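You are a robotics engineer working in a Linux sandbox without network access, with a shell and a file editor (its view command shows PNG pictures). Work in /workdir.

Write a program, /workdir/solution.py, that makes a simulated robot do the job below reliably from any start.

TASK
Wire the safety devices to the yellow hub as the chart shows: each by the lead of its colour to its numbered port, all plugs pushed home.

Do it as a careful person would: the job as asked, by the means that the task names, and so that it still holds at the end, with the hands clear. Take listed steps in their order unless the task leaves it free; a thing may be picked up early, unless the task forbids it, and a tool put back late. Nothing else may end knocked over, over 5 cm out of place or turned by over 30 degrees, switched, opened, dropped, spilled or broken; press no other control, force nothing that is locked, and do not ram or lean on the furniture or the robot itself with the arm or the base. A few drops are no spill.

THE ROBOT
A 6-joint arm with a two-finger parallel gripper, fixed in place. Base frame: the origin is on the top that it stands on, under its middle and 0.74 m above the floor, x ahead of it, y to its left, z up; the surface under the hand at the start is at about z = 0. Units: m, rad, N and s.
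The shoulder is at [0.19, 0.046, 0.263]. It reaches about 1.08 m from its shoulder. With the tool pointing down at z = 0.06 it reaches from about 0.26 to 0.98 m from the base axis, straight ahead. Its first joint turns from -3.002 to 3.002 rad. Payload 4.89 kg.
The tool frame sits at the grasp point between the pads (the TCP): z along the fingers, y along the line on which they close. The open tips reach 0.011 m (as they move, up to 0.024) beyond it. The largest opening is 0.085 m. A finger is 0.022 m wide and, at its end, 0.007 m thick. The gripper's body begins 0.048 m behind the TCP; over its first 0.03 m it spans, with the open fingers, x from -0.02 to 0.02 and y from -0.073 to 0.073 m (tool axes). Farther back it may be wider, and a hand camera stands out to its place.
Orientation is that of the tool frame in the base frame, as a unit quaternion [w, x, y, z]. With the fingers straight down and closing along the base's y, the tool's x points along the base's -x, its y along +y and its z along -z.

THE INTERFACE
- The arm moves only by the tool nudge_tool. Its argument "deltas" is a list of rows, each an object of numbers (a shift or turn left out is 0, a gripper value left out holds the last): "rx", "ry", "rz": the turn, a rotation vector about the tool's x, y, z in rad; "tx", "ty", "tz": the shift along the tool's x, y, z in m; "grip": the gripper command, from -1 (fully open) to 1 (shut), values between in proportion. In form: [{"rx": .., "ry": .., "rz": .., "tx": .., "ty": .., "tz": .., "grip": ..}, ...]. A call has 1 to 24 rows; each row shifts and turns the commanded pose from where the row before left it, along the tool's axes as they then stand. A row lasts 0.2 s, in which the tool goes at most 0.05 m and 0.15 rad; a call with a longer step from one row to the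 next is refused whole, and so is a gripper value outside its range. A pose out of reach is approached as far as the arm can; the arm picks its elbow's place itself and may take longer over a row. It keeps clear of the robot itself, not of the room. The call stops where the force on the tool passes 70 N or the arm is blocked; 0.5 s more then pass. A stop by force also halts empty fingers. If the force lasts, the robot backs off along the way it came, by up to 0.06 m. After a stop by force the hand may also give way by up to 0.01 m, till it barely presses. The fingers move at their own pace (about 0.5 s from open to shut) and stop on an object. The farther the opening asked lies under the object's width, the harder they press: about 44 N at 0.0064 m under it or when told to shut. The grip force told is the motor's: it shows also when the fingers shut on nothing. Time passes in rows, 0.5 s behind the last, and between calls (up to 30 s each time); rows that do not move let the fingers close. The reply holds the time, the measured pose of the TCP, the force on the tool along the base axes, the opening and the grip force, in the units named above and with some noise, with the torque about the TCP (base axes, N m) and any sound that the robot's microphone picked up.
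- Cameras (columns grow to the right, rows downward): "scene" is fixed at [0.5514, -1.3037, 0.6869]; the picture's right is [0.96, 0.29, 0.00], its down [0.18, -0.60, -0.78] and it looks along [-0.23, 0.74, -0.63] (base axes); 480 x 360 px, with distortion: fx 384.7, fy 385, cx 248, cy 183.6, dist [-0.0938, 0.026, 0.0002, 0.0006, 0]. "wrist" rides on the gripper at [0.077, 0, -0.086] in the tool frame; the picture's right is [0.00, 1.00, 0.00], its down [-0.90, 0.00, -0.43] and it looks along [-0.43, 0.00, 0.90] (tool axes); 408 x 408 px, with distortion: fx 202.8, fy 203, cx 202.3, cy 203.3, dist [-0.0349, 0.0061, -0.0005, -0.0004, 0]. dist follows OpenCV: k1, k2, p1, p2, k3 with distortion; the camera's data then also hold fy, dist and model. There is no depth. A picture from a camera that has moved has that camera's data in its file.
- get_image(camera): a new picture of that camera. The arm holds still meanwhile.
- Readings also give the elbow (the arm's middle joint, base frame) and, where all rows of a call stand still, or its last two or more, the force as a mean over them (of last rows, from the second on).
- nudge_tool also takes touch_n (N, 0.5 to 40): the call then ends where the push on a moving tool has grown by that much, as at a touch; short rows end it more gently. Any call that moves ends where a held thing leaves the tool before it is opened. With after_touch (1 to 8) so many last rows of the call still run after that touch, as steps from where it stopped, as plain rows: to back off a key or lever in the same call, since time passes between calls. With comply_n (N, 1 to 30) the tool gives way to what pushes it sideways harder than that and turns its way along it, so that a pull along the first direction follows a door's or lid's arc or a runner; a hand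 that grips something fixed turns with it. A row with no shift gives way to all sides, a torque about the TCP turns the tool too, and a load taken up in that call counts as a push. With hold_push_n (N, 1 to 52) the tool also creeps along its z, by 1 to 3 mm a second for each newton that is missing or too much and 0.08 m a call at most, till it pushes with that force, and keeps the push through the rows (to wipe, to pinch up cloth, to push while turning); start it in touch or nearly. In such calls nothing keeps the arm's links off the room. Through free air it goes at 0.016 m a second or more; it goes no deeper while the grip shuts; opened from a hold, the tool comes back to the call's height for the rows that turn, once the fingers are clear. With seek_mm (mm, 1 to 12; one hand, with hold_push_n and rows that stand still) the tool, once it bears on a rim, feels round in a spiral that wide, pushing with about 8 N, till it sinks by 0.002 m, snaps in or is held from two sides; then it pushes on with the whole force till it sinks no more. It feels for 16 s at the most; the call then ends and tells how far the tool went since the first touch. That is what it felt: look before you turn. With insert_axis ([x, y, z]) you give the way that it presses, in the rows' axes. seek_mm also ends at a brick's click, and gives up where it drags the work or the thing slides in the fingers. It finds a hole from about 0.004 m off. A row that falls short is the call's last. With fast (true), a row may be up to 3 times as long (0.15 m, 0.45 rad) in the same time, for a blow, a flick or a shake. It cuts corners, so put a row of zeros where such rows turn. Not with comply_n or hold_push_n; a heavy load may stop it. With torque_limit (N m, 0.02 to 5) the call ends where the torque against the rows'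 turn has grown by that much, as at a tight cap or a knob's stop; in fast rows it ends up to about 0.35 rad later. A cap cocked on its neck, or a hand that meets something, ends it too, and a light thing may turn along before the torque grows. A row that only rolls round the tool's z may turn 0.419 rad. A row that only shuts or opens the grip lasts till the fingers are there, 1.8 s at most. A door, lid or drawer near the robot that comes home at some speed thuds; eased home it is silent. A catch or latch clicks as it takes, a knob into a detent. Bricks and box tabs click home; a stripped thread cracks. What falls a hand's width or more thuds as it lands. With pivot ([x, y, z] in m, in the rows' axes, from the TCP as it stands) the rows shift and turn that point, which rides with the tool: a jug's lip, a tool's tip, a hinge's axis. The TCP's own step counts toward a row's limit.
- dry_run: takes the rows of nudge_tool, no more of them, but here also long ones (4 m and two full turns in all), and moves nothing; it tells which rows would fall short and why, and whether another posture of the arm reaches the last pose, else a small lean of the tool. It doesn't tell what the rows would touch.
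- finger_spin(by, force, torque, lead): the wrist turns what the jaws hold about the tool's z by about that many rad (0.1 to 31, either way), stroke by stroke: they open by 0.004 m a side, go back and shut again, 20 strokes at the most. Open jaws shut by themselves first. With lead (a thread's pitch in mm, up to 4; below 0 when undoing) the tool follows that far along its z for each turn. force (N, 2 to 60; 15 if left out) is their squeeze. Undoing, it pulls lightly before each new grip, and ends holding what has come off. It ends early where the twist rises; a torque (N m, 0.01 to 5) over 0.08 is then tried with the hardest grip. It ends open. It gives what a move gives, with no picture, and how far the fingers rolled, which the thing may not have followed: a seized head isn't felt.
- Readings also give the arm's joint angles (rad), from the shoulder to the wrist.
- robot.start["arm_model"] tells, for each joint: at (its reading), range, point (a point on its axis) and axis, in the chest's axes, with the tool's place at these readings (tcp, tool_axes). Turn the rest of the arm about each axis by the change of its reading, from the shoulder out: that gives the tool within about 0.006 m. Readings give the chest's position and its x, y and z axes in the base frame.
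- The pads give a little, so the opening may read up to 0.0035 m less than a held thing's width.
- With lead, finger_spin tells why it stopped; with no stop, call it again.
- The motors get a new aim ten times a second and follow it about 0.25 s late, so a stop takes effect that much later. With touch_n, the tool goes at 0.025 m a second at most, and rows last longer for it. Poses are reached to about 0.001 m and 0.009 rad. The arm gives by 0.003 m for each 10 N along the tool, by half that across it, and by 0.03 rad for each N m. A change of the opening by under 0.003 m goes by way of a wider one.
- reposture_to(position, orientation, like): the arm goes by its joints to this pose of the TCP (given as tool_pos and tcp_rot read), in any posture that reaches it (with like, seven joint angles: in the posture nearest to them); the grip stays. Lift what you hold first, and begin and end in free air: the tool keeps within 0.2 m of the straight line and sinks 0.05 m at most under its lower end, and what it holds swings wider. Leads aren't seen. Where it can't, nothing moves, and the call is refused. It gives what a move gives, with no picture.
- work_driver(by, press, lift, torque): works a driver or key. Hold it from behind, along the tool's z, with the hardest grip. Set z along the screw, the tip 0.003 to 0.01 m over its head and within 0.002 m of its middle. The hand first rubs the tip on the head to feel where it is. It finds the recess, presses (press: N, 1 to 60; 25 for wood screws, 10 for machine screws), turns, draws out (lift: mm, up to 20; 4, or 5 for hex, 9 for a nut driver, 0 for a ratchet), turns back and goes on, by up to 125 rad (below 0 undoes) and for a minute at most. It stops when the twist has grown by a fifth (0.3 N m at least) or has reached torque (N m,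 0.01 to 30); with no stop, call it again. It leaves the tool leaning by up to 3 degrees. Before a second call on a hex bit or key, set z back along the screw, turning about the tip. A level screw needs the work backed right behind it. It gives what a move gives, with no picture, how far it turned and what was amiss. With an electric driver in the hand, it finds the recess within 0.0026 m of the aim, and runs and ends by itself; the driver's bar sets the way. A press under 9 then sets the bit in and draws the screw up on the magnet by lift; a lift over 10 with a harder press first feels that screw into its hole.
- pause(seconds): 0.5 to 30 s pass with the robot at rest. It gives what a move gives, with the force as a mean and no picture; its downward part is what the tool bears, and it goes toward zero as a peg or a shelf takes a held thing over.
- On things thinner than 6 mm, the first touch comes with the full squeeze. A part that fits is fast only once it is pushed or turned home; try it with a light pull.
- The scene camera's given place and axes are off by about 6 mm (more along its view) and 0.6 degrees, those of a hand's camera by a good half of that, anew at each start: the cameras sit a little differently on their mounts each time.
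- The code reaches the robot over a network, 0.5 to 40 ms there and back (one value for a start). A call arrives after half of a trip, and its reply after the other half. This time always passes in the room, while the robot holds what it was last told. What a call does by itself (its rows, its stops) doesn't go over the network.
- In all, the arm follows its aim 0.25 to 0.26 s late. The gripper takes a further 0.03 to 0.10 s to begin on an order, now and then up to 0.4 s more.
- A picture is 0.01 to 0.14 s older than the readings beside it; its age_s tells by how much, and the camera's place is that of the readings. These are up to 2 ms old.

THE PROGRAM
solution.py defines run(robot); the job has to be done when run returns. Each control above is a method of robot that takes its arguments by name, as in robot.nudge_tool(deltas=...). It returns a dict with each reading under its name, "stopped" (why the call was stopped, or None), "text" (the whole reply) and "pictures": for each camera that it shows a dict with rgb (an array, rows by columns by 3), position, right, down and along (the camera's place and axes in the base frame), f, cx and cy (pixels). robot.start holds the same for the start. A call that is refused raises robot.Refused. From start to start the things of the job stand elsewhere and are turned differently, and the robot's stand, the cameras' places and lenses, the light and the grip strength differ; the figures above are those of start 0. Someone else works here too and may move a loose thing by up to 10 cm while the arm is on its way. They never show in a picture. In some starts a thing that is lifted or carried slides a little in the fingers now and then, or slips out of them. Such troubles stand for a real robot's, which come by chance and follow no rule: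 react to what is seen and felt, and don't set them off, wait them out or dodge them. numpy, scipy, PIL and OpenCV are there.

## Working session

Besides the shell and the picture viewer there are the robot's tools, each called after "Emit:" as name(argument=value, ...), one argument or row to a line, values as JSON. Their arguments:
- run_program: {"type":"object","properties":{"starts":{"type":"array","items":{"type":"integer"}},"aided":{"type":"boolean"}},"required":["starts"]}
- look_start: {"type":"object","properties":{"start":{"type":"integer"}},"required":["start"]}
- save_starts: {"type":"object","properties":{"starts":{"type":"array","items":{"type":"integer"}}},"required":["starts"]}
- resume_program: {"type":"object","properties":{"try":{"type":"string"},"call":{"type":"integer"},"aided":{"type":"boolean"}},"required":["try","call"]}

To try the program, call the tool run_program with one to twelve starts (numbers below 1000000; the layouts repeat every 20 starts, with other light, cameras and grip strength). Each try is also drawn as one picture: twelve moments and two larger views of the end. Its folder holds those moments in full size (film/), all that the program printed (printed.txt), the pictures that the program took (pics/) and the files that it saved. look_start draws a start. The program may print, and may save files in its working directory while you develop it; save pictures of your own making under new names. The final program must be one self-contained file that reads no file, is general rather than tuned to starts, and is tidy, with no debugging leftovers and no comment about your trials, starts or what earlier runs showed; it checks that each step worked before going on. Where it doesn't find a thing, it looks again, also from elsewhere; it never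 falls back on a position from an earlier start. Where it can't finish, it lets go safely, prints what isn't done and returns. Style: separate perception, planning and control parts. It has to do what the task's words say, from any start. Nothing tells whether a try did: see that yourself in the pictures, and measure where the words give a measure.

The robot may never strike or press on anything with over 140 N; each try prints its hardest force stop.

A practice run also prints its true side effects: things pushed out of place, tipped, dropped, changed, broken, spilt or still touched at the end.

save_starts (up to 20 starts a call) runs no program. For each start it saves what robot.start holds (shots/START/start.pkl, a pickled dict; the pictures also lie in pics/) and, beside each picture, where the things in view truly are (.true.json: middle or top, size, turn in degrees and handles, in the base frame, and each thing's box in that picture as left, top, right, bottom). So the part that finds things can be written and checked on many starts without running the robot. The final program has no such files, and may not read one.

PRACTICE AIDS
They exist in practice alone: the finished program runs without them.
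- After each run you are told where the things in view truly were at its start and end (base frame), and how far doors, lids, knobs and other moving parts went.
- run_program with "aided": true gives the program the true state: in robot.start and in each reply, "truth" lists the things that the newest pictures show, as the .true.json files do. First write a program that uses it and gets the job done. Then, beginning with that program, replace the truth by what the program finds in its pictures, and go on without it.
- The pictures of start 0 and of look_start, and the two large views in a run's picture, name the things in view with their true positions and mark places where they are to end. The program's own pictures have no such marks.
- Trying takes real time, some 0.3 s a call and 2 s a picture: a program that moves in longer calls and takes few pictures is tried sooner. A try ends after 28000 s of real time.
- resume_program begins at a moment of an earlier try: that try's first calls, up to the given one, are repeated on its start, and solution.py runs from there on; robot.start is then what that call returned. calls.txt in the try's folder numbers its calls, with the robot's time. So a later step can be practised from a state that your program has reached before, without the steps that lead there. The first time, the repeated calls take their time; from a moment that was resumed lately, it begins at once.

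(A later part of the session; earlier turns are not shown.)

```bash
cd /workdir && ls && ls src dev runs && wc -l src/* && cat dev/build.sh && cat src/a_geometry.py
```

```text
dev
pics
runs
shots
solution.py
src
start0
tmp
dev:
__pycache__
arm.py
base.py
build.sh
cal009.pkl
cam.py
fake.py
kin.py
lib.py
mont.py
res.sh
survey_tail.py
t_plugs.py
tail_log.py
tail_survey.py

runs:
002_start0
003_start0
004_start0
005_start0
006_start7
007_start0
008_start0
009_start0
009_start1
009_start10
009_start11
009_start2
009_start3
009_start4
009_start5
009_start6
009_start7
009_start8
009_start9

src:
a_geometry.py
b_perception.py
c_planning.py
d_control.py
e_job.py
  170 src/a_geometry.py
  524 src/b_perception.py
  209 src/c_planning.py
   80 src/d_control.py
  275 src/e_job.py
 1258 total
cd /workdir; cat src/a_*.py src/b_*.py src/c_*.py src/d_*.py $(ls src/e_*.py 2>/dev/null) "$@" > solution.py; python3 -c "import ast;ast.parse(open('/workdir/solution.py').read())"
"""Wire the safety devices to the yellow hub as the chart shows.

A lead lies flat, so its plugs can only be picked up crosswise, and a hand holding a plug
crosswise fits in front of the hub but not over the devices. The first plug therefore goes into
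the lead's own hub port, where the hand takes a new grip from above and moves it to the device;
the second plug then goes into the port.

Parts: geometry, perception, planning, control, the job. Units: m, rad, N.
"""
import heapq
import itertools
from collections import namedtuple

import cv2
import numpy as np
from scipy.optimize import least_squares, linear_sum_assignment
from scipy.spatial.transform import Rotation

# ======================================================================================
# Geometry
# ======================================================================================

UP = np.array([0.0, 0.0, 1.0])
rad = np.radians

# Board frame: origin on the bench under the middle of the port row, x (u) towards the bench's
# front edge, y (v) along the row towards port 6.
SOCKET_Z = 0.041
PORTS = np.array([[0.0, -0.1 + 0.04 * i, SOCKET_Z] for i in range(6)])
SOCKETS = np.array([[-0.112, -0.1675 + 0.067 * i, SOCKET_Z] for i in range(6)])
BENCH_EDGE = 0.175

# Plug, measured back from its tip.
PIN_LENGTH = 0.012
PLUG_LENGTH = 0.055
PLUG_RADIUS = 0.007
GRIP_POINT = 0.032

FINGER_END = 0.0235
CAMERA_MOUNT = np.array([0.077, 0.0, -0.086])


class Pose(namedtuple("Pose", "p R")):
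    """A frame: its origin and its axes (as columns) in the base frame."""

    def to_base(self, local):
        return np.asarray(local) @ self.R.T + self.p

    def to_local(self, points):
        return (np.asarray(points) - self.p) @ self.R

    def shifted(self, shift):
        return Pose(self.p + shift, self.R)

    def backed(self, distance):
        return Pose(self.p - distance * self.R[:, 2], self.R)

    @property
    def yaw(self):
        return np.arctan2(self.R[1, 0], self.R[0, 0])


def unit(v):
    v = np.asarray(v, float)
    return v / np.linalg.norm(v, axis=-1, keepdims=True)


def cross(a, b):
    return np.array([a[1] * b[2] - a[2] * b[1], a[2] * b[0] - a[0] * b[2], a[0] * b[1] - a[1] * b[0]])


def turn(vector):
    return Rotation.from_rotvec(vector).as_matrix()


def turn_between(a, b):
    """The rotation vector, in a's axes, that takes the axes a to the axes b."""
    return Rotation.from_matrix(a.T @ b).as_rotvec()


def angle_between(a, b):
    return np.arccos(np.clip(np.dot(a, b), -1, 1))


def heading(yaw):
    return np.array([np.cos(yaw), np.sin(yaw), 0.0])


def level_frame(x, y, yaw, z=0.0):
    return Pose(np.array([x, y, z]), turn(yaw * UP))


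def tool_axes(yaw, pitch):
    """The camera's side faces `yaw`; `pitch` swings the fingers from straight down that way."""
    z = heading(yaw) * np.sin(pitch) - UP * np.cos(pitch)
    x = heading(yaw) * np.cos(pitch) + UP * np.sin(pitch)
    return np.column_stack([x, cross(z, x), z])


def grid(*axes):
    """All combinations of the axes' values, one to a row."""
    return np.stack(np.meshgrid(*axes, indexing="ij"), -1).reshape(-1, len(axes))


# The arm's links, and the joint ranges that are used (the shoulder never leans far back).
SHOULDER = np.array([0.06, 0.0, 0.263])
UPPER_ARM, FOREARM, WRIST_SIDE, WRIST_LINK, WRIST_TO_TCP = 0.425, 0.392, 0.134, 0.1, 0.242
JOINT_LOW = np.array([-2.9, -0.45, 0.25, -1.05, 0.25, -2.98])
JOINT_HIGH = np.array([2.9, 1.85, 2.75, 4.65, 2.9, 2.98])

Posture = namedtuple("Posture", "joints side elbow wrist_root wrist")


def wrist_layout(p, z):
    """First joint angle, the arm plane's normal and the wrist link's direction for a tool axis."""
    offset = p - WRIST_TO_TCP * z - SHOULDER
    radius = max(np.hypot(offset[0], offset[1]), WRIST_SIDE)
    swing = np.arctan2(offset[1], offset[0]) - np.arcsin(WRIST_SIDE / radius)
    side = heading(swing + np.pi / 2)
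    return swing, side, unit(cross(z, side))


def posture_for(pose):
    """The elbow-up posture that gives this tool pose, or None where there is none in range."""
    x, y, z = pose.R.T
    wrist = pose.p - WRIST_TO_TCP * z
    if np.hypot(*(wrist - SHOULDER)[:2]) < WRIST_SIDE + 0.05:
        return None
    swing, side, link = wrist_layout(pose.p, z)
    ahead, root = heading(swing), wrist - WRIST_LINK * link
    out, high = (root - SHOULDER) @ ahead, root[2] - SHOULDER[2]
    cosine = (out ** 2 + high ** 2 - UPPER_ARM ** 2 - FOREARM ** 2) / (2 * UPPER_ARM * FOREARM)
    if abs(cosine) > 1:
        return None
    bend = np.arccos(cosine)
    lean = np.arctan2(out, high) - np.arctan2(FOREARM * np.sin(bend), UPPER_ARM + FOREARM * cosine)
    joints = np.array([swing, lean, bend, lean + bend + np.arctan2(link[2], link @ ahead),
                       angle_between(z, side), np.arctan2(link @ y, -link @ x)])
    if (joints < JOINT_LOW).any() or (joints > JOINT_HIGH).any():
        return None
    elbow = SHOULDER + UPPER_ARM * (ahead * np.sin(lean) + UP * np.cos(lean))
    return Posture(joints, side, elbow, root, wrist)


def last_joint(pose):
    link = wrist_layout(pose.p, pose.R[:, 2])[2]
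    return np.arctan2(link @ pose.R[:, 1], -link @ pose.R[:, 0])


def poses_between(a, b, step, turn_step):
    """Poses after a and up to b: the TCP goes straight and the last joint turns evenly."""
    za, zb = a.R[:, 2], b.R[:, 2]
    roll_a, roll_b = last_joint(a), last_joint(b)

    def at(t):
        p, z = a.p + t * (b.p - a.p), unit(za + t * (zb - za))
        roll = roll_a + t * (roll_b - roll_a)
        link = wrist_layout(p, z)[2]
        x = -np.cos(roll) * link - np.sin(roll) * cross(z, link)
        return Pose(p, np.column_stack([x, cross(z, x), z]))

    count = max(1, int(np.ceil(np.linalg.norm(b.p - a.p) / step)))
    while True:
        poses = [a] + [at(i / count) for i in range(1, count)] + [b]
        widest = max(np.arccos(np.clip((np.sum(s.R * t.R) - 1) / 2, -1, 1))
                     for s, t in zip(poses, poses[1:]))
        if widest <= turn_step or count > 200:
            return poses[1:]
        count = max(count + 1, int(count * min(widest / turn_step, 4)))
```

```bash
cd /workdir && cat src/b_perception.py
```

```text
# ======================================================================================
# Perception
# ======================================================================================

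# Hue (degrees), its tolerance and the least saturation of each colour.
TINTS = {"red": (1, 13, 0.45), "orange": (24, 11, 0.5), "yellow": (47, 12, 0.5),
         "green": (122, 40, 0.3), "blue": (216, 24, 0.3), "purple": (280, 32, 0.25)}


def ramp(x, low, high):
    return np.clip((x - float(low)) / float(high - low), 0, 1)


def sample(image, pixels):
    """Bilinear values of an image at an array of pixels; zero outside of it."""
    flat = np.asarray(pixels, np.float32).reshape(-1, 2)
    padded = np.zeros((-(-len(flat) // 1024) * 1024, 2), np.float32)
    padded[:len(flat)] = flat
    values = cv2.remap(image, padded.reshape(-1, 1024, 2), None, cv2.INTER_LINEAR)
    return values.reshape(len(padded), -1)[:len(flat)].reshape(pixels.shape[:-1] + image.shape[2:])


class View:
    """A picture with its camera."""

    def __init__(self, picture):
        self.rgb = np.asarray(picture["rgb"], np.float32) / 255
        left, _, right = np.linalg.svd(np.column_stack(
            [picture["right"], picture["down"], picture["along"]]))
        self.eye = Pose(np.array(picture["position"], float), left @ right)
        self.focal = np.array([picture["f"], picture.get("fy", picture["f"])])
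        self.centre = np.array([picture["cx"], picture["cy"]])
        self.distortion = np.array(picture.get("dist", np.zeros(5)), float)
        self.hsv = cv2.cvtColor(self.rgb, cv2.COLOR_RGB2HSV)
        self.tints = {}

    def project(self, points, eye=None):
        local = (eye or self.eye).to_local(points)
        depth = np.maximum(local[..., 2], 1e-3)
        x, y = np.clip(local[..., 0] / depth, -1.6, 1.6), np.clip(local[..., 1] / depth, -1.6, 1.6)
        k1, k2, p1, p2, k3 = self.distortion
        r2 = x * x + y * y
        gain = 1 + r2 * (k1 + r2 * (k2 + r2 * k3))
        bent = np.stack([x * gain + 2 * p1 * x * y + p2 * (r2 + 2 * x * x),
                         y * gain + 2 * p2 * x * y + p1 * (r2 + 2 * y * y)], -1)
        return bent * self.focal + self.centre

    def at_height(self, pixel, z):
        """Where the ray through a pixel meets the height (or a column of heights) z."""
        matrix = np.array([[self.focal[0], 0, self.centre[0]], [0, self.focal[1], self.centre[1]], [0, 0, 1]])
        ray = self.eye.R @ np.r_[cv2.undistortPoints(np.array([[pixel]], float), matrix, self.distortion).ravel(), 1]
        return self.eye.p + ray * (z - self.eye.p[2]) / min(ray[2], -1e-3)

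    def is_open(self, pixels):
        """Whether pixels of a hand camera lie in the picture and clear of the hand."""
        right, down = np.moveaxis((pixels - self.centre) / self.focal, -1, 0)
        inside = ((pixels > 2) & (pixels < np.array(self.rgb.shape[1::-1]) - 3)).all(-1)
        return inside & (down < 0.07 + np.maximum(0, 0.55 * (np.abs(right) - 0.22)))

    def leads(self):
        """Two layers: the colour of any coloured lead, and white."""
        return np.dstack([np.max([self.tint(colour) for colour in COLOURS[:-1]], 0), self.tint("white")])

    def tint(self, colour):
        """How much each pixel is of this colour, from 0 to 1."""
        if colour not in self.tints:
            self.tints[colour] = self.measure_tint(colour)
        return self.tints[colour]

    def measure_tint(self, colour):
        hue, saturation, value = np.moveaxis(self.hsv, -1, 0)
        if colour == "white":
            dim = np.percentile(value[:len(value) // 2], 20)
            return ramp(saturation, 0.38, 0.26) * ramp(value, min(1.25 * dim, 0.45), min(1.6 * dim, 0.6))
        middle, tolerance, least = TINTS[colour]
        off = np.abs((hue - middle + 180) % 360 - 180)
        return (ramp(off, 1.25 * tolerance, 0.75 * tolerance)
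                * ramp(saturation, least - 0.1, least + 0.1) * ramp(value, 0.05, 0.12))


def placed(frames, points):
    """Points given in a level frame, for many frames (x, y, yaw) at once."""
    c, s = np.cos(frames[:, 2:3]), np.sin(frames[:, 2:3])
    x = frames[:, 0:1] + c * points[:, 0] - s * points[:, 1]
    y = frames[:, 1:2] + s * points[:, 0] + c * points[:, 1]
    return np.stack([x, y, np.broadcast_to(points[:, 2], x.shape)], -1)


def climb(score, start, spread, rounds=8, count=200):
    """Cross-entropy search near `start` for the best of a vectorised score."""
    random = np.random.default_rng(0)
    best, best_score = np.asarray(start, float), -np.inf
    root = np.diag(spread)
    for _ in range(rounds):
        trials = best + random.standard_normal((count, len(best))) @ root.T
        trials[0] = best
        scores = score(trials)
        top = np.argsort(-scores)[:count // 8]
        offsets = trials[top] - best
        root = np.linalg.cholesky(0.75 * offsets.T @ offsets / len(top) + 0.15 * root @ root.T)
        best, best_score = trials[top[0]], scores[top[0]]
    return best, best_score


# ---- The board -----------------------------------------------------------------------

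HUB_TOP = grid([-0.008, 0.009, 0.026], np.linspace(-0.115, 0.115, 8), [SOCKET_Z])
HUB_SURROUND = np.vstack([grid([-0.06, 0.085], np.linspace(-0.11, 0.11, 5), [0.01]),
                          grid([-0.01, 0.03], [-0.175, 0.175], [0.01])])
DEVICE_MARKS = {"red": [[-0.155, -0.17, 0.062], [-0.155, -0.034, 0.055]],
                "green": [[-0.155, -0.102, 0.052]], "orange": [[-0.155, 0.17, 0.065]]}


def find_board(view):
    """Rough board frame from the yellow hub and the devices' colours, or None."""
    yellow = view.tint("yellow")
    marks = {colour: cv2.GaussianBlur(cv2.dilate(view.tint(colour), np.ones((3, 3))), (0, 0), 1.5)
             for colour in DEVICE_MARKS}

    def mean(image, frames, points):
        return sample(image, view.project(placed(frames, np.array(points)))).mean(1)

    def score(frames):
        total = mean(yellow, frames, HUB_TOP) - mean(yellow, frames, HUB_SURROUND)
        return total + sum(mean(marks[c], frames, DEVICE_MARKS[c]) for c in marks) / 3

    spots = grid(np.arange(-0.9, 1.0, 0.012), np.arange(-0.9, 0.9, 0.012), [SOCKET_Z])
    spots = spots[np.linalg.norm(spots - SHOULDER, axis=1) < 0.95]
    spots = spots[sample(yellow, view.project(spots)) > 0.5]
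    if not len(spots):
        return None
    frames = np.vstack([np.c_[spots[:, :2], np.full(len(spots), yaw)]
                        for yaw in rad(np.arange(-180, 180, 7.5))])
    scores = np.concatenate([score(part) for part in np.array_split(frames, 48)])
    best, quality = climb(score, frames[np.argmax(scores)], [0.006, 0.006, 0.04])
    return level_frame(*best) if quality > 1.15 else None


def flattened(view, frame, xs, ys, z=0.0):
    """The picture laid out on a plane of the frame: rows along xs, columns along ys."""
    points = frame.to_base(grid(xs, ys, [z])).reshape(len(xs), len(ys), 3)
    return sample(view.rgb, view.project(points))


def socket_map(view, board, us, vs):
    """How much each spot of the sockets' plane looks like a socket: an even disc in an even ring."""
    flat = flattened(view, board, us, vs, SOCKET_Z)
    radius = np.linalg.norm(grid(np.arange(-8, 9), np.arange(-8, 9)), axis=1).reshape(17, 17)
    means, spread = [], 0
    for weights in (ramp(radius, 5, 4), ramp(radius, 5, 6) * ramp(radius, 8.5, 7.5)):
        kernel = (weights / weights.sum()).astype(np.float32)
        means.append(cv2.filter2D(flat, -1, kernel))
        spread += np.sqrt(np.abs(cv2.filter2D(flat ** 2, -1, kernel) - means[-1] ** 2).sum(2))
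    contrast = np.linalg.norm(means[0] - means[1], axis=2)
    return contrast / (spread + 0.3 * contrast + 0.1)


def snap_to_sockets(view, board):
    """The board frame near a rough one that puts the twelve sockets on what looks like them."""
    us, vs = np.arange(-0.17, 0.06, 0.001), np.arange(-0.23, 0.23, 0.001)
    likeness = cv2.GaussianBlur(socket_map(view, board, us, vs) ** 2, (0, 0), 1.5)
    shifts = grid(np.arange(-0.024, 0.024, 0.002), np.arange(-0.024, 0.024, 0.002), rad(np.arange(-8, 8.1, 0.5)))
    spots = placed(shifts, np.vstack([PORTS, SOCKETS]))
    u, v, yaw = shifts[np.argmax(sample(likeness, (spots[..., 1::-1] - [vs[0], us[0]]) * 1000).sum(1))]
    return level_frame(*board.to_base([u, v, 0])[:2], board.yaw + yaw)


def sight_socket(view, board, socket, reach):
    """The pixel of a socket within `reach` of where it is expected, or None."""
    steps = np.arange(-reach - 0.009, reach + 0.0091, 0.001)
    likeness = socket_map(view, board, socket[0] + steps, socket[1] + steps)[8:-8, 8:-8]
    i, j = np.unravel_index(np.argmax(likeness), likeness.shape)
    if likeness[i, j] < 0.6 or min(i, j) == 0 or max(i, j) == len(likeness) - 1:
        return None
    weights = np.maximum(likeness - 0.6 * likeness[i, j], 0).ravel()
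    spots = grid(steps[8:-8], steps[8:-8], [0])
    weights *= np.linalg.norm(spots[:, :2] - steps[[i + 8, j + 8]], axis=1) < 0.004
    pixel = view.project(board.to_base(socket + weights @ spots / weights.sum()))
    return pixel if view.is_open(pixel) else None


def remounted(eye, mount):
    """A hand camera's given frame, corrected for how it really sits (shift and turn)."""
    return Pose(eye.to_base(mount[:3]), eye.R @ turn(mount[3:]))


def calibrate(views, board):
    """The exact board frame and the hand camera's mount, from the sockets in several views."""
    given = [view.eye for view in views]
    sockets = np.vstack([PORTS, SOCKETS])
    doubt = np.array([0.02, 0.02, 0.1, 0.001] + [0.004] * 3 + [0.007] * 3)
    start = np.array([*board.p[:2], board.yaw] + [0.0] * 7)
    fit = start
    for reach in (0.011, 0.004):
        sightings = [(k, socket, sight_socket(view, board, socket, reach))
                     for k, view in enumerate(views) for socket in sockets]
        sightings = [s for s in sightings if s[2] is not None]

        def misfit(x):
            frame, eyes = level_frame(*x[:4]), [remounted(eye, x[4:]) for eye in given]
            errors = [views[k].project(frame.to_base(socket), eyes[k]) - pixel
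                      for k, socket, pixel in sightings]
            return np.r_[np.ravel(errors), 0.3 * (x - start) / doubt]

        for scale in (2.0, 0.5):
            fit = least_squares(misfit, fit, loss="cauchy", f_scale=scale, x_scale=doubt).x
        board = level_frame(*fit[:4])
        for view, eye in zip(views, given):
            view.eye = remounted(eye, fit[4:])
    agreeing = np.sum(np.linalg.norm(misfit(fit)[:-len(fit)].reshape(-1, 2), axis=1) < 1.2)
    return board, fit[4:], agreeing / (len(sockets) * len(views))


# ---- The chart -----------------------------------------------------------------------

# Chart frame: origin in the middle of its lower edge, x to the reader's right, y up its face.
CHART_LEAN, CHART_WIDTH, CHART_HEIGHT = 0.566, 0.435, 0.314
CHART_ROWS = 0.227 - 0.04 * np.arange(6)
NAME_COLUMN, PORT_COLUMN, STRIPE_DROP = -0.143, 0.154, 0.008
DEVICES = ("E-STOP", "ENABLE", "GATE", "BARRIER", "SCANNER", "LAMP")
COLOURS = ("red", "orange", "green", "blue", "purple", "white")

Lead = namedtuple("Lead", "colour device port")


def chart_frame(x, y, yaw, lean=CHART_LEAN, z=0.0):
    face = heading(yaw) * np.cos(lean) + UP * np.sin(lean)
    right = heading(yaw + np.pi / 2)
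    return Pose(np.array([x, y, z]), np.column_stack([right, cross(face, right), face]))


def find_chart(view, board):
    """The chart's frame from its column of yellow boxes and its stripes, or None."""
    def on_rows(xs, drops):
        points = grid(xs, np.add.outer(CHART_ROWS, drops).ravel(), [0])
        return chart_frame(0, 0, 0).to_base(points)

    boxes = on_rows(PORT_COLUMN + np.array([-0.02, 0.02]), [-0.01, 0, 0.01])
    stripes = on_rows([-0.072, -0.02, 0.04, 0.12], [-STRIPE_DROP])
    paper = np.vstack([on_rows([-0.065, 0.12], [0.003, 0.019]), on_rows([-0.092, -0.19, 0.19], [0]),
                       on_rows(PORT_COLUMN + np.array([-0.015, 0.015]), [0.02])])
    maps = [view.tint("yellow"), ramp(view.hsv[..., 1], 0.3, 0.55), ramp(view.hsv[..., 2], 0.1, 0.3)]

    def scorer(blur):
        yellow, vivid, lit = (cv2.GaussianBlur(m, (0, 0), blur) for m in maps)
        parts = ((yellow, boxes), (vivid * (1 - yellow), stripes), (lit * (1 - vivid), paper))
        return lambda frames: sum(sample(image, view.project(placed(frames, points))).mean(1)
                                  for image, points in parts)

    places = grid(np.arange(-0.42, -0.17, 0.01), np.arange(-0.2, 0.2, 0.01), rad(np.arange(-36, 37, 4)))
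    frames = np.c_[board.to_base(places * [1, 1, 0])[:, :2], places[:, 2] + board.yaw]
    scores = np.concatenate(list(map(scorer(2.0), np.array_split(frames, 10))))
    fits = [climb(scorer(0.8), frames[i], [0.005, 0.005, 0.03]) for i in np.argsort(-scores)[:4]]
    best, quality = max(fits, key=lambda fit: fit[1])
    return chart_frame(*best) if quality > 2.0 else None


def lettering(text, width, height):
    """A blurred picture of the text that fills the given size, with a margin."""
    image = np.zeros((120, 80 * len(text) + 60), np.uint8)
    cv2.putText(image, text, (20, 95), cv2.FONT_HERSHEY_SIMPLEX, 3, 255, 12)
    x, y, w, h = cv2.boundingRect(image)
    ink = cv2.resize(image[y:y + h, x:x + w], (width, height), interpolation=cv2.INTER_AREA)
    return cv2.GaussianBlur(np.pad(ink, 3).astype(np.float32), (0, 0), 1.3)


def read_column(view, chart, column, half_width, texts, sizes):
    """Which text stands in which row, and by how much that beats the next best reading."""
    xs = column + np.arange(-half_width, half_width, 0.001)
    fits = np.zeros((len(CHART_ROWS), len(texts)))
    for i, row in enumerate(CHART_ROWS):
        cell = flattened(view, chart, xs, row - np.arange(-0.018, 0.018, 0.001))[..., 0].T
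        ink = cv2.GaussianBlur(-cell, (0, 0), 0.8)
        for j, text in enumerate(texts):
            fits[i, j] = max(cv2.matchTemplate(ink, lettering(text, *size), cv2.TM_CCOEFF_NORMED).max()
                             for size in sizes(text))
    orders = np.array(list(itertools.permutations(range(len(texts)))))
    totals = fits[np.arange(len(texts)), orders].sum(1)
    first, second = np.argsort(-totals)[:2]
    return orders[first], totals[first] - totals[second]


def read_chart(view, chart):
    """The leads that the chart lists, and how sure the reading is."""
    devices, device_margin = read_column(
        view, chart, NAME_COLUMN, 0.062, DEVICES,
        lambda text: [(int(len(text) * pitch), 17) for pitch in np.arange(13.5, 18.6, 0.5) if len(text) * pitch < 116])
    ports, port_margin = read_column(
        view, chart, PORT_COLUMN, 0.02, "123456", lambda text: [(w, h) for w in (14, 16) for h in (22, 24)])
    stripes = grid(CHART_ROWS - STRIPE_DROP, np.linspace(-0.07, 0.12, 20), [0])[:, [1, 0, 2]]
    pixels = view.project(chart.to_base(stripes)).reshape(6, -1, 2)
    shares = [sample(view.tint(colour), pixels).mean(1) for colour in COLOURS[:-1]]
    _, colours = linear_sum_assignment(np.column_stack(shares + [1 - sum(shares)]), maximize=True)
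    leads = [Lead(COLOURS[c], int(d), int(p)) for c, d, p in zip(colours, devices, ports)]
    return leads, min(device_margin, port_margin)


# ---- Plugs ---------------------------------------------------------------------------


class Plug(namedtuple("Plug", "middle axis quality")):
    """A plug: the point where it is gripped, the direction of its tip, and how well it was seen."""

    @property
    def tip(self):
        return self.middle + GRIP_POINT * self.axis

    @property
    def numbers(self):
        return np.r_[self.middle, np.arctan2(self.axis[1], self.axis[0]), -np.arcsin(self.axis[2])]


def plug_axes(numbers):
    yaw, slope = numbers[..., 3], numbers[..., 4]
    return np.stack([np.cos(yaw) * np.cos(slope), np.sin(yaw) * np.cos(slope), -np.sin(slope)], -1)


def plug_probes():
    """Points on and around a plug as a camera sees it. A row holds the distance from the tip, the
    offset across, the offset towards the camera, and the offset to the rim that makes the outline;
    for edges, then the direction (along, across) out of the part."""
    def skin(stations, radius, angles=(0,)):
        return [[s, radius * np.sin(a), radius * np.cos(a), 0, 0, 0] for s in stations for a in angles]

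    def sides(stations, radius, which=(-1, 1)):
        return [[s, side * radius, 0, 0, 0, side] for s in stations for side in which]

    def arc(station, radius, angles, way, outline=0):
        return [[station, radius * np.sin(a), (1 - abs(outline)) * radius * np.cos(a),
                 outline * radius * np.cos(a), way, 0] for a in angles]

    groups = {
        "body": skin((25, 29, 33, 37, 41), 7, (-0.65, 0, 0.65)),
        "tail": skin((48, 52), 4) + skin((58, 62), 2.5),
        "ring": skin((15, 19), 7, (-0.6, 0, 0.6)),
        "pin": skin((3, 7), 4.2, (-0.6, 0.6)),
        "flank": [row[:5] + [0] for row in sides((27, 33, 39), 10.5) + sides((52, 57), 7.5)],
        "ring edge": sides((14.5, 19.5), 7),
        "seam": arc(22, 7, (-0.7, -0.25, 0.25, 0.7), -1),
        "pin edge": sides((2.5, 6), 4.25) + arc(0, 4.25, (-0.4, 0.4), -1, 1),
        "pin root": arc(12, 7, (-0.3, 0.3), 1),
    }
    for name, side in (("left", -1), ("right", 1)):
        groups[name + " edge"] = sides((24, 28.5, 33, 37.5, 42), 7, [side])
        groups[name + " tail"] = (sides((50,), 4.1, [side]) + sides((53.5,), 3.65, [side])
                                  + arc(44, 7, [1.05 * side], 1, -1))
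    table = np.vstack(list(groups.values())) * [0.001, 0.001, 0.001, 0.001, 1, 1]
    return table, np.repeat(list(groups), [len(rows) for rows in groups.values()])


PROBES, PROBE_GROUPS = plug_probes()


class PlugSight:
    """Scores plug poses of one colour against one view."""

    def __init__(self, view, colour):
        self.view, self.colour = view, colour
        self.tint = view.tint(colour)
        shade = np.log(view.rgb + 0.1)
        self.layers = np.dstack([shade, self.tint])
        self.blurred = cv2.GaussianBlur(self.layers, (0, 0), 1.0)

    def pixels(self, numbers, slack):
        """The probes' pixels: edges just inside, and once more just outside."""
        axis, sight = plug_axes(numbers), numbers[:, :3] - self.view.eye.p
        across = unit(np.cross(axis, sight) + 1e-9)
        towards = np.cross(axis, across)
        facing = np.sum(unit(sight) * axis, 1, keepdims=True)
        frame = np.stack([-axis, across, towards, towards * np.sign(facing)], 1)
        points = (numbers[:, :3] + GRIP_POINT * axis)[:, None] + PROBES[:, :4] @ frame
        step = slack * np.linalg.norm(sight, axis=1)[:, None, None] / self.view.focal[0]
        stretch = 1 / np.sqrt(np.maximum(1 - facing ** 2, 0.15))
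        outward = step * (PROBES[:, 4:] @ np.stack([-axis * stretch, across], 1))
        edge = PROBES[:, 4:].any(1)
        return self.view.project(points - outward), self.view.project((points + outward)[:, edge]), edge

    def score(self, numbers, rough=False):
        inner, outer, edge = self.pixels(numbers, 2.2 if rough else 1.1)
        layers = self.blurred if rough else self.layers
        inside, outside = sample(layers, inner), sample(layers, outer)
        tint, light = inside[..., 3], inside[..., :3].mean(2)
        change = inside[:, edge] - outside
        contrast = np.linalg.norm(change[..., :3], axis=2)
        contrast = contrast / (contrast + 0.35)
        darker = -change[..., :3].mean(2)
        darker = darker / (np.abs(darker) + 0.25)

        def mean(values, group):
            groups = PROBE_GROUPS if values.shape[1] == len(PROBES) else PROBE_GROUPS[edge]
            return values[:, groups == group].mean(1)

        skin = light[:, PROBE_GROUPS == "body"].reshape(-1, 5, 3)
        cues = [(2.0, mean(tint, "body")), (0.6, mean(tint, "tail")),
                (0.8, ramp(np.abs(np.diff(skin, axis=1)).mean((1, 2)), 0.25, 0.02)),
                (0.8, ramp(mean(light, "ring") - mean(light, "pin"), 0, 0.6) * (1 - mean(tint, "pin"))),
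                (0.6, mean(darker, "pin edge")), (0.5, mean(darker, "pin root"))]
        cues += [(weight, mean(contrast, group)) for weight, group in (
            (0.8, "left edge"), (0.8, "right edge"), (0.45, "left tail"), (0.45, "right tail"),
            (0.4, "ring edge"), (0.7, "seam"))]
        if self.colour == "white":
            cues += [(0.8, ramp(mean(light, "body") - mean(light, "pin"), 0.3, 1.0)),
                     (0.5, np.abs(mean(darker, "left edge"))), (0.5, np.abs(mean(darker, "right edge"))),
                     (0.7, ramp(np.abs(mean(light, "body") - mean(light, "tail")), 0.5, 0.1))]
        else:
            cues += [(1.2, 1 - mean(tint, "flank")), (0.6, 1 - mean(tint, "ring")),
                     (0.7, mean(change[..., 3], "seam"))]
        weights, values = map(np.array, zip(*cues))
        return np.exp(weights @ np.log(np.maximum(values, 0) + 0.06) / weights.sum())

    def sees(self, point):
        return self.view.is_open(self.view.project(point))

    def seeds(self, width, allowed):
        """Pixels that may be a plug's body or pin, each with its distance from the tip."""
        def blob(image, size):
            return cv2.GaussianBlur(image, (0, 0), 0.3 * size) - cv2.GaussianBlur(image, (0, 0), size)

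        light = self.layers[..., :3].mean(2)
        near_tint = ramp(cv2.GaussianBlur(self.tint, (0, 0), 1.5 * width), 0, 0.1)
        maps = [(GRIP_POINT, blob(self.tint, width) * (self.tint > 0.5), 0.15),
                (0.006, blob(-light, 0.6 * width) * near_tint, 0.15)]
        if self.colour == "white":
            maps.append((GRIP_POINT, blob(light, width) * self.tint, 0.05))
        for station, image, least in maps:
            peaks = (image == cv2.dilate(image, np.ones((7, 7)))) & (image > least)
            pixels = np.argwhere(peaks)[:, ::-1].astype(float)
            pixels = pixels[self.view.is_open(pixels)] if len(pixels) else pixels
            pixels = [pixel for pixel in pixels if allowed(pixel)]
            for pixel in sorted(pixels, key=lambda p: -image[int(p[1]), int(p[0])])[:25]:
                yield pixel, station


def ground_under(board, points):
    """Height of the bench, or of the part of the board, under each point."""
    u, v, _ = np.moveaxis(board.to_local(points), -1, 0)
    plate = (u > -0.177) & (u < 0.045) & (np.abs(v) < 0.2)
    hub = (u > -0.015) & (u < 0.033) & (np.abs(v) < 0.122)
    devices = (u > -0.175) & (u < -0.083) & (np.abs(v) < 0.192)
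    controls = (u > -0.175) & (u < -0.133) & (np.abs(v) < 0.192)
    return board.p[2] + np.select([controls, hub | devices, plate], [0.075, SOCKET_Z, 0.008], 0)


def joint_score(sights, board, numbers, rough=False):
    """Mean score over the views, less a penalty for sinking into what the plug lies on."""
    axis = plug_axes(numbers)
    spine = numbers[:, None, :3] + np.array([0.03, 0.018, 0, -0.011])[:, None] * axis[:, None]
    radii = np.array([0.004, 0.007, 0.007, 0.007]) * np.cos(numbers[:, 4:5])
    sunk = np.clip(ground_under(board, spine) + radii - spine[..., 2] - 0.001, 0, 0.008).max(1)
    return np.mean([sight.score(numbers, rough) for sight in sights], 0) - 30 * sunk


def refine_plug(sights, board, numbers):
    """The best fit near a guess. A plug that may as well lie flat is taken to lie flat."""
    sights = [sight for sight in sights if sight.sees(numbers[:3])]
    if not sights:
        return Plug(numbers[:3], plug_axes(numbers), 0.0)

    def score(trials):
        return joint_score(sights, board, trials)

    steps = np.array([0.002, 0.002, 0.003, 0.1, 0.12])
    numbers, _ = climb(lambda trials: joint_score(sights, board, trials, True), numbers, steps, 4, 120)
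    numbers, quality = climb(score, numbers, 0.5 * steps, 8, 120)
    lying = ground_under(board, numbers[:3]) + PLUG_RADIUS
    if abs(numbers[2] - lying) < 0.008 and abs(numbers[4]) < 0.25:
        start = sights[-1].view.at_height(sights[-1].view.project(numbers[:3]), lying)
        flat, flat_quality = climb(score, np.r_[start, numbers[3], 0], [1e-3, 1e-3, 1e-7, 0.04, 1e-7], 6, 80)
        if flat_quality > quality - 0.012:
            numbers, quality = flat, flat_quality
    return Plug(numbers[:3], plug_axes(numbers), quality * (1 if len(sights) > 1 else 0.9))


def find_plugs(views, board, chart, colour, least=0.6):
    """The plugs of this colour that lie in view, best seen first."""
    sights = [PlugSight(view, colour) for view in views]
    shapes = grid([0.006, 0.013, 0.022, 0.032, 0.044, 0.056], rad(np.arange(0, 360, 15)), [0.0, 0.45, 0.9])
    shapes = shapes[shapes[:, 0] + 0.02 > 0.03 * np.sin(shapes[:, 2])]
    guesses = []
    for sight in sights[:2]:
        view = sight.view

        def on_bench(pixel):
            spot = view.at_height(pixel, board.p[2] + 0.02)
            (u, v, _), (x, _, before) = board.to_local(spot), chart.to_local(spot)
            behind_chart = abs(x) < CHART_WIDTH / 2 and before < 0
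            return -0.45 < u < BENCH_EDGE + 0.03 and abs(v) < 0.63 and not behind_chart

        width = 2 * PLUG_RADIUS * view.focal[0] / (1.1 * (view.eye.p[2] - board.p[2]))
        for pixel, station in sight.seeds(width, on_bench):
            numbers = np.c_[view.at_height(pixel, board.p[2] + shapes[:, :1]), shapes[:, 1:]]
            numbers[:, :3] -= (GRIP_POINT - station) * plug_axes(numbers)
            seeing = [other for other in sights if other is sight or other.sees(numbers[0, :3])]
            scores = joint_score(seeing, board, numbers, True)
            guesses += [(scores[i], numbers[i]) for i in np.argsort(-scores)[:2]]
    tried, plugs = [], []
    for score, numbers in sorted(guesses, key=lambda guess: -guess[0]):
        tip = numbers[:3] + GRIP_POINT * plug_axes(numbers)
        if score < 0.6 * least or len(tried) >= 8:
            break
        if all(np.linalg.norm(tip - other) > 0.008 for other in tried):
            tried.append(tip)
            plugs.append(refine_plug(sights, board, numbers))
    found = []
    for plug in sorted(plugs, key=lambda plug: -plug.quality):
        if plug.quality > least and all(np.linalg.norm(plug.middle - other.middle) > 0.012
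                                        and all(np.linalg.norm(np.subtract(*view.project([other.middle, plug.middle]))) > 5 for view in views)
                                        for other in found):
            found.append(plug)
    return found



def clutter(views, board, points):
    """How far each point is taken up by a lead: all views must show one there."""
    shares = []
    for view in views:
        pixels = view.project(points)
        share = sample(view.leads(), pixels)
        on_bench = np.abs(board.to_local(points)[..., 1]) > 0.21
        share = np.where(on_bench, share.max(-1), share[..., 0])
        shares.append(np.where(view.is_open(pixels), share, np.nan))
    return np.nan_to_num(np.fmin.reduce(shares))
```

```bash
cd /workdir && cat src/c_planning.py src/d_control.py
```

```text
# ======================================================================================
# Planning
# ======================================================================================


def hand_spheres(opening):
    """The hand as spheres (x, y, z, radius) in the tool frame."""
    half = opening / 2
    end = FINGER_END - 0.0125 * (opening / 0.085) ** 3
    finger = [[x, half + y, end, 0] for x in (-0.011, 0.011) for y in (0, 0.007)]
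    finger += [[x, half + 0.0035, end - back, 0.0035]
               for x in (-0.0075, 0, 0.0075) for back in (0.004, 0.012, 0.021, 0.031)]
    links = [[half + 0.011, end - 0.041, 0.008], [half + 0.022, end - 0.051, 0.008],
             [0.75 * half + 0.034, end - 0.07, 0.009], [0.3 * half + 0.053, -0.068, 0.01]]
    finger += [[x, y, z, r] for x in (-0.007, 0.007) for y, z, r in links]
    finger += [[x, half + 0.003, end - 0.047, 0.007] for x in (-0.013, 0.013)]
    finger += [[0, 0.022, -0.066, 0.02], [-0.04, 0.009, -0.075, 0.015], [-0.04, 0.009, -0.092, 0.015]]
    body = [[0, 0, -0.1, 0.04], [0, 0, -0.13, 0.04], [0, 0, -0.17, 0.045], [0, 0, -0.21, 0.048],
            [0, 0, -0.25, 0.05], [0.082, 0, -0.095, 0.026], [0.055, 0, -0.11, 0.02]]
    return np.vstack([finger, np.array(finger) * [1, -1, 1, 1], body])


def arm_spheres(posture):
    """The links from the upper arm to the wrist as spheres in the base frame."""
    side, elbow, root, wrist = posture.side, posture.elbow, posture.wrist_root, posture.wrist
    links = [(SHOULDER + 0.138 * side, elbow + 0.138 * side, 7, 0.06),
             (elbow, elbow + 0.138 * side, 3, 0.065), (elbow, root - WRIST_SIDE * side, 10, 0.045),
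             (root - (WRIST_SIDE + 0.01) * side, root, 4, 0.047), (root, wrist, 3, 0.047)]
    return np.vstack([np.c_[np.linspace(a, b, n), np.full(n, r)] for a, b, n, r in links])


def box(frame, low, high):
    low, high = np.array(low, float), np.array(high, float)
    return frame.to_base((low + high) / 2), frame.R, (high - low) / 2


class Boxes:
    """A set of turned boxes to keep away from."""

    def __init__(self, boxes):
        self.middles, self.axes, self.halves = (np.array(part) for part in zip(*boxes))

    def gaps(self, spheres):
        """Each sphere's distance from the nearest box; negative inside."""
        local = (spheres[None, :, :3] - self.middles[:, None]) @ self.axes
        beyond = np.abs(local) - self.halves[:, None]
        distance = np.linalg.norm(np.maximum(beyond, 0), axis=2) + np.minimum(beyond.max(2), 0)
        return distance.min(0) - spheres[:, 3]


def furniture(board, chart, occupied):
    """The bench and what stands on it; `occupied` are the sockets that hold a plug."""
    boxes = [box(board, [-2, -2, -1], [2, 2, 0]),
             box(board, [-0.18, -0.205, -0.1], [0.048, 0.205, 0.008]),
             box(board, [-0.018, -0.125, -0.1], [0.036, 0.125, SOCKET_Z]),
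             box(board, [-0.004, -0.142, -0.1], [0.022, 0.142, 0.013]),
             box(board, [-0.177, -0.198, -0.1], [-0.079, 0.198, SOCKET_Z]),
             box(board, [-0.177, -0.195, -0.1], [-0.131, 0.195, 0.087])]
    boxes += [box(level_frame(0, 0, 0), [-0.17, -0.215, 0.06], [0.155, 0.135, 0.105]),
              box(level_frame(0, 0, 0), [-0.1, -0.21, 0.1], [-0.035, -0.145, 1.2])]
    if chart is None:
        boxes.append(box(board, [-0.6, -0.35, -0.1], [-0.24, 0.32, 0.27]))
    else:
        boxes.append(box(chart, [-CHART_WIDTH / 2, -0.2, -0.12], [CHART_WIDTH / 2, CHART_HEIGHT, 0]))
    reach = np.array([PLUG_RADIUS, PLUG_RADIUS, 0])
    boxes += [box(board, s - reach, s + reach + (PLUG_LENGTH - PIN_LENGTH) * UP) for s in occupied]
    return Boxes(boxes)


class Planner:
    """Finds ways for the arm between the obstacles."""

    def __init__(self, board, obstacles):
        self.board, self.obstacles = board, obstacles

    def clearance(self, pose, hand):
        """Least gap to an obstacle; the arm's links are held to 0.01 m more than the hand."""
        posture = posture_for(pose)
        if posture is None:
            return -1.0
        spheres = np.vstack([np.c_[pose.to_base(hand[:, :3]), hand[:, 3]],
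                             arm_spheres(posture) + [0, 0, 0, 0.01]])
        return min(self.obstacles.gaps(spheres).min(), self.self_clearance(spheres[:len(hand)], posture))

    @staticmethod
    def self_clearance(hand, posture):
        """Gap between the hand and the arm's own stand, shoulder and upper arm."""
        column = np.hypot(*(hand[:, :2] - SHOULDER[:2]).T) - hand[:, 3] - 0.1
        column[hand[:, 2] > SHOULDER[2] + 0.15] = 1
        links = arm_spheres(posture)[:17]
        apart = np.linalg.norm(hand[:, None, :3] - links[:, :3], axis=2) - hand[:, 3:] - links[:, 3]
        return min(column.min(), apart.min())

    def is_free(self, a, b, hand, margin):
        """Whether the direct way keeps the margin, or what an end that is closer has of it."""
        poses = poses_between(a, b, 0.025, 0.14)
        gap_a, gap_b = self.clearance(a, hand), self.clearance(b, hand)
        previous = posture_for(a)
        for pose in poses:
            needed = min(margin, gap_a - 0.002 + 0.3 * np.linalg.norm(pose.p - a.p),
                         gap_b - 0.002 + 0.3 * np.linalg.norm(pose.p - b.p))
            posture = posture_for(pose)
            if posture is None or self.clearance(pose, hand) < needed:
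                return False
            if previous is not None and np.abs(posture.joints - previous.joints).max() > 0.6:
                return False
            previous = posture
        return True

    def way(self, start, goal, hand, margin=0.015, ceiling=0.0):
        """Poses to pass from start to goal, or None. Long legs stay above `ceiling`."""
        nodes = [start, goal]
        for end, height, pull in itertools.product((start, goal), (0.14, 0.22, 0.3, 0.38), (0, 0.1)):
            if height > end.p[2] + 0.02:
                inward = pull * np.sign(np.hypot(*(end.p - SHOULDER)[:2]) - 0.6)
                shift = -inward * unit((end.p - SHOULDER) * [1, 1, 0]) + (height - end.p[2]) * UP
                nodes.append(end.shifted(shift))
        for v, height, yaw in itertools.product((-0.15, 0.15), (0.22, 0.34), (np.pi, np.pi / 2, -np.pi / 2)):
            nodes.append(Pose(self.board.to_base([0.08, v, height]), tool_axes(self.board.yaw + yaw, 0.1)))
        nodes = nodes[:2] + [n for n in nodes[2:] if self.clearance(n, hand) > margin]

        def effort(a, b):
            turning = angle_between(a.R[:, 2], b.R[:, 2]) + abs(last_joint(a) - last_joint(b))
            return 0.03 + np.hypot(np.linalg.norm(a.p - b.p), 0.2 * turning)

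        def allowed(a, b):
            low = min(a.p[2], b.p[2]) < ceiling and np.hypot(*(a.p - b.p)[:2]) > 0.11
            return not low and self.is_free(a, b, hand, margin)

        queue, done = [(0.0, 0.0, [0])], set()
        while queue:
            _, cost, route = heapq.heappop(queue)
            last = route[-1]
            if last in done or (last and not allowed(nodes[route[-2]], nodes[last])):
                continue
            if last == 1:
                return [nodes[i] for i in route[1:]]
            done.add(last)
            for i in set(range(len(nodes))) - done:
                total = cost + effort(nodes[last], nodes[i])
                heapq.heappush(queue, (total + (i != 1) * effort(nodes[i], goal), total, route + [i]))
        return None


def looking_at(target, distance, yaw, pitch):
    """The tool pose that shows the target in the free part of the hand camera's picture."""
    axes = tool_axes(yaw, pitch)
    return Pose(target - axes @ (distance * unit([-0.17, 0, 1]) + CAMERA_MOUNT), axes)



Grasp = namedtuple("Grasp", "plug pose opening cost")
HOVER = 0.075
FINGER_PRINT = grid([-0.012, -0.006, 0, 0.006, 0.012], [-0.002, 0.002, 0.006, 0.009])


def grasp_axes(axis, slant, roll):
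    """Tool axes with the camera on the cable's side; `slant` is the fingers' angle to the plug."""
    below = turn(roll * axis) @ unit(axis * axis[2] - UP)
    z, x = axis * np.cos(slant) + below * np.sin(slant), below * np.cos(slant) - axis * np.sin(slant)
    return np.column_stack([x, cross(z, x), z])


def grasps_for(plug, planner, views, for_port=True):
    """Grasps that fit among the obstacles, best first. Those for the port can go on to the hub."""
    slants = range(35, 90, 10) if for_port else range(55, 130, 10)
    grasps = []
    for slant, roll, opening, flip in itertools.product(
            slants, (0, -7, 7, -14, 14, -20, 20), (0.029, 0.022), (1,) if for_port else (1, -1)):
        axes = grasp_axes(plug.axis, rad(slant), rad(roll)) * [flip, flip, 1]
        hand = hand_spheres(opening)
        slope = np.sin(rad(slant))
        for overlap in (0.008, 0.006, 0.005, 0.004, 0.003, 0.002):
            pose = Pose(plug.middle - (FINGER_END - overlap / slope) * axes[:, 2], axes)
            if planner.obstacles.gaps(np.c_[pose.to_base(hand[:, :3]), hand[:, 3]]).min() > 0:
                break
        else:
            continue
        room = min(planner.clearance(pose.backed(back), hand) for back in (0.012, 0.04, HOVER))
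        if room < 0.002 or planner.clearance(pose, hand) < 0:
            continue
        prints = np.vstack([np.c_[FINGER_PRINT[:, 0], side * (opening / 2 + FINGER_PRINT[:, 1]),
                                  np.full(len(FINGER_PRINT), FINGER_END - 0.002)] for side in (-1, 1)])
        crowded = clutter(views, planner.board, pose.to_base(prints)).mean()
        cost = (abs(slant - (75 if for_port else 90)) / 40 + abs(roll) / 25 + 0.3 * (opening < 0.025)
                + 250 * max(0, 0.004 - overlap) + 80 * max(0, 0.009 - room) + 6 * crowded
                + 6 * max(0, 0.85 - plug.quality) + 1.5 * max(0, 0.55 - posture_for(pose).joints[2]))
        grasps.append(Grasp(plug, pose, opening, cost))
    return sorted(grasps, key=lambda grasp: grasp.cost)


def in_hand(plug, pose):
    """The plug in the tool frame once the fingers have closed on it and centred it."""
    middle, axis = pose.to_local(plug.middle), plug.axis @ pose.R
    return Plug(middle * [1, 0, 1], unit(axis * [1, 0, 1]), plug.quality)


def upright_over(socket, held, yaw):
    """The tool pose that stands the held plug upright with its tip on the socket."""
    axes = tool_axes(yaw, np.arctan2(-held.axis[0], held.axis[2]))
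    return Pose(socket - axes @ held.tip, axes)


def around_seated(socket, yaw, pitch):
    """The tool pose with the fingers around the body of a seated plug."""
    axes = tool_axes(yaw, pitch)
    depth = np.interp(pitch, rad([10, 75]), [0.012, 0.02])
    return Pose(socket + (GRIP_POINT - PIN_LENGTH) * UP - depth * axes[:, 2], axes)

# ======================================================================================
# Control
# ======================================================================================


class Setback(Exception):
    """A step did not work out; the job looks again and goes on."""


class Arm:
    """Moves the tool by absolute poses and keeps the latest readings."""

    def __init__(self, robot):
        self.robot = robot
        self.sounds = []
        self.note(robot.start)

    def note(self, reply, commanded=None):
        """Takes in a reply. The aim that the next rows start from is only known to the robot, so
        it is estimated from what was commanded and what is measured."""
        w, x, y, z = reply["tcp_rot"]
        self.pose = Pose(np.array(reply["tool_pos"]), Rotation.from_quat([x, y, z, w]).as_matrix())
        self.opening, self.reply = reply["opening"], reply
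        self.sounds += [line for line in reply["text"].splitlines() if line.startswith("heard")]
        self.aim = self.pose
        if commanded is not None and not reply["stopped"]:
            self.aim = Pose((self.pose.p + commanded.p) / 2,
                            commanded.R @ turn(turn_between(commanded.R, self.pose.R) / 2))
        return reply

    def heard(self, sound):
        return any(sound in line for line in self.sounds)

    def send(self, poses, opening=None, **options):
        """One call through the poses, which are a row apart."""
        rows, previous = [], self.aim
        for pose in poses:
            step = np.r_[previous.to_local(pose.p), turn_between(previous.R, pose.R)]
            rows.append(dict(zip(("tx", "ty", "tz", "rx", "ry", "rz"), map(float, step))))
            previous = pose
        if opening is not None:
            rows[0]["grip"] = float(np.clip(1 - 2 * opening / 0.085, -1, 1))
        return self.note(self.robot.nudge_tool(deltas=rows, **options), previous)

    def move(self, *goals, step=0.04, opening=None, **options):
        """Goes through the goals. Returns False where a touch ended the move."""
        poses, previous = [], self.aim
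        for goal in goals:
            poses += poses_between(previous, goal, step, min(0.13, 0.04 + 3 * step))
            previous = goal
        poses.append(previous)
        for chunk in np.array_split(np.arange(len(poses)), -(-len(poses) // 24)):
            if chunk[0]:
                self.aim = poses[chunk[0] - 1]
            reply = self.send([poses[i] for i in chunk], opening, **options)
            opening = None
            if reply["stopped"]:
                if "touch_n" in options:
                    return False
                raise Setback(f"the arm was stopped: {reply['stopped']}")
            wanted = poses[chunk[-1]]
            if (np.linalg.norm(self.pose.p - wanted.p) > 0.015
                    or np.linalg.norm(turn_between(self.pose.R, wanted.R)) > 0.08):
                self.aim = self.pose
                raise Setback("the arm fell short of its goal")
        return True

    def grip(self, opening):
        self.send([self.aim], opening)

    def press_down(self, force, seek_mm):
        """Feels for the socket under the held plug and pushes the plug into it."""
        down = (self.pose.R.T @ -UP).tolist()
        self.note(self.robot.nudge_tool(deltas=[{"tx": 0.0}] * 3, hold_push_n=force,
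                                        seek_mm=seek_mm, insert_axis=down))

    def picture(self, camera="wrist"):
        return View(self.robot.get_image(camera=camera)["pictures"][camera])
```

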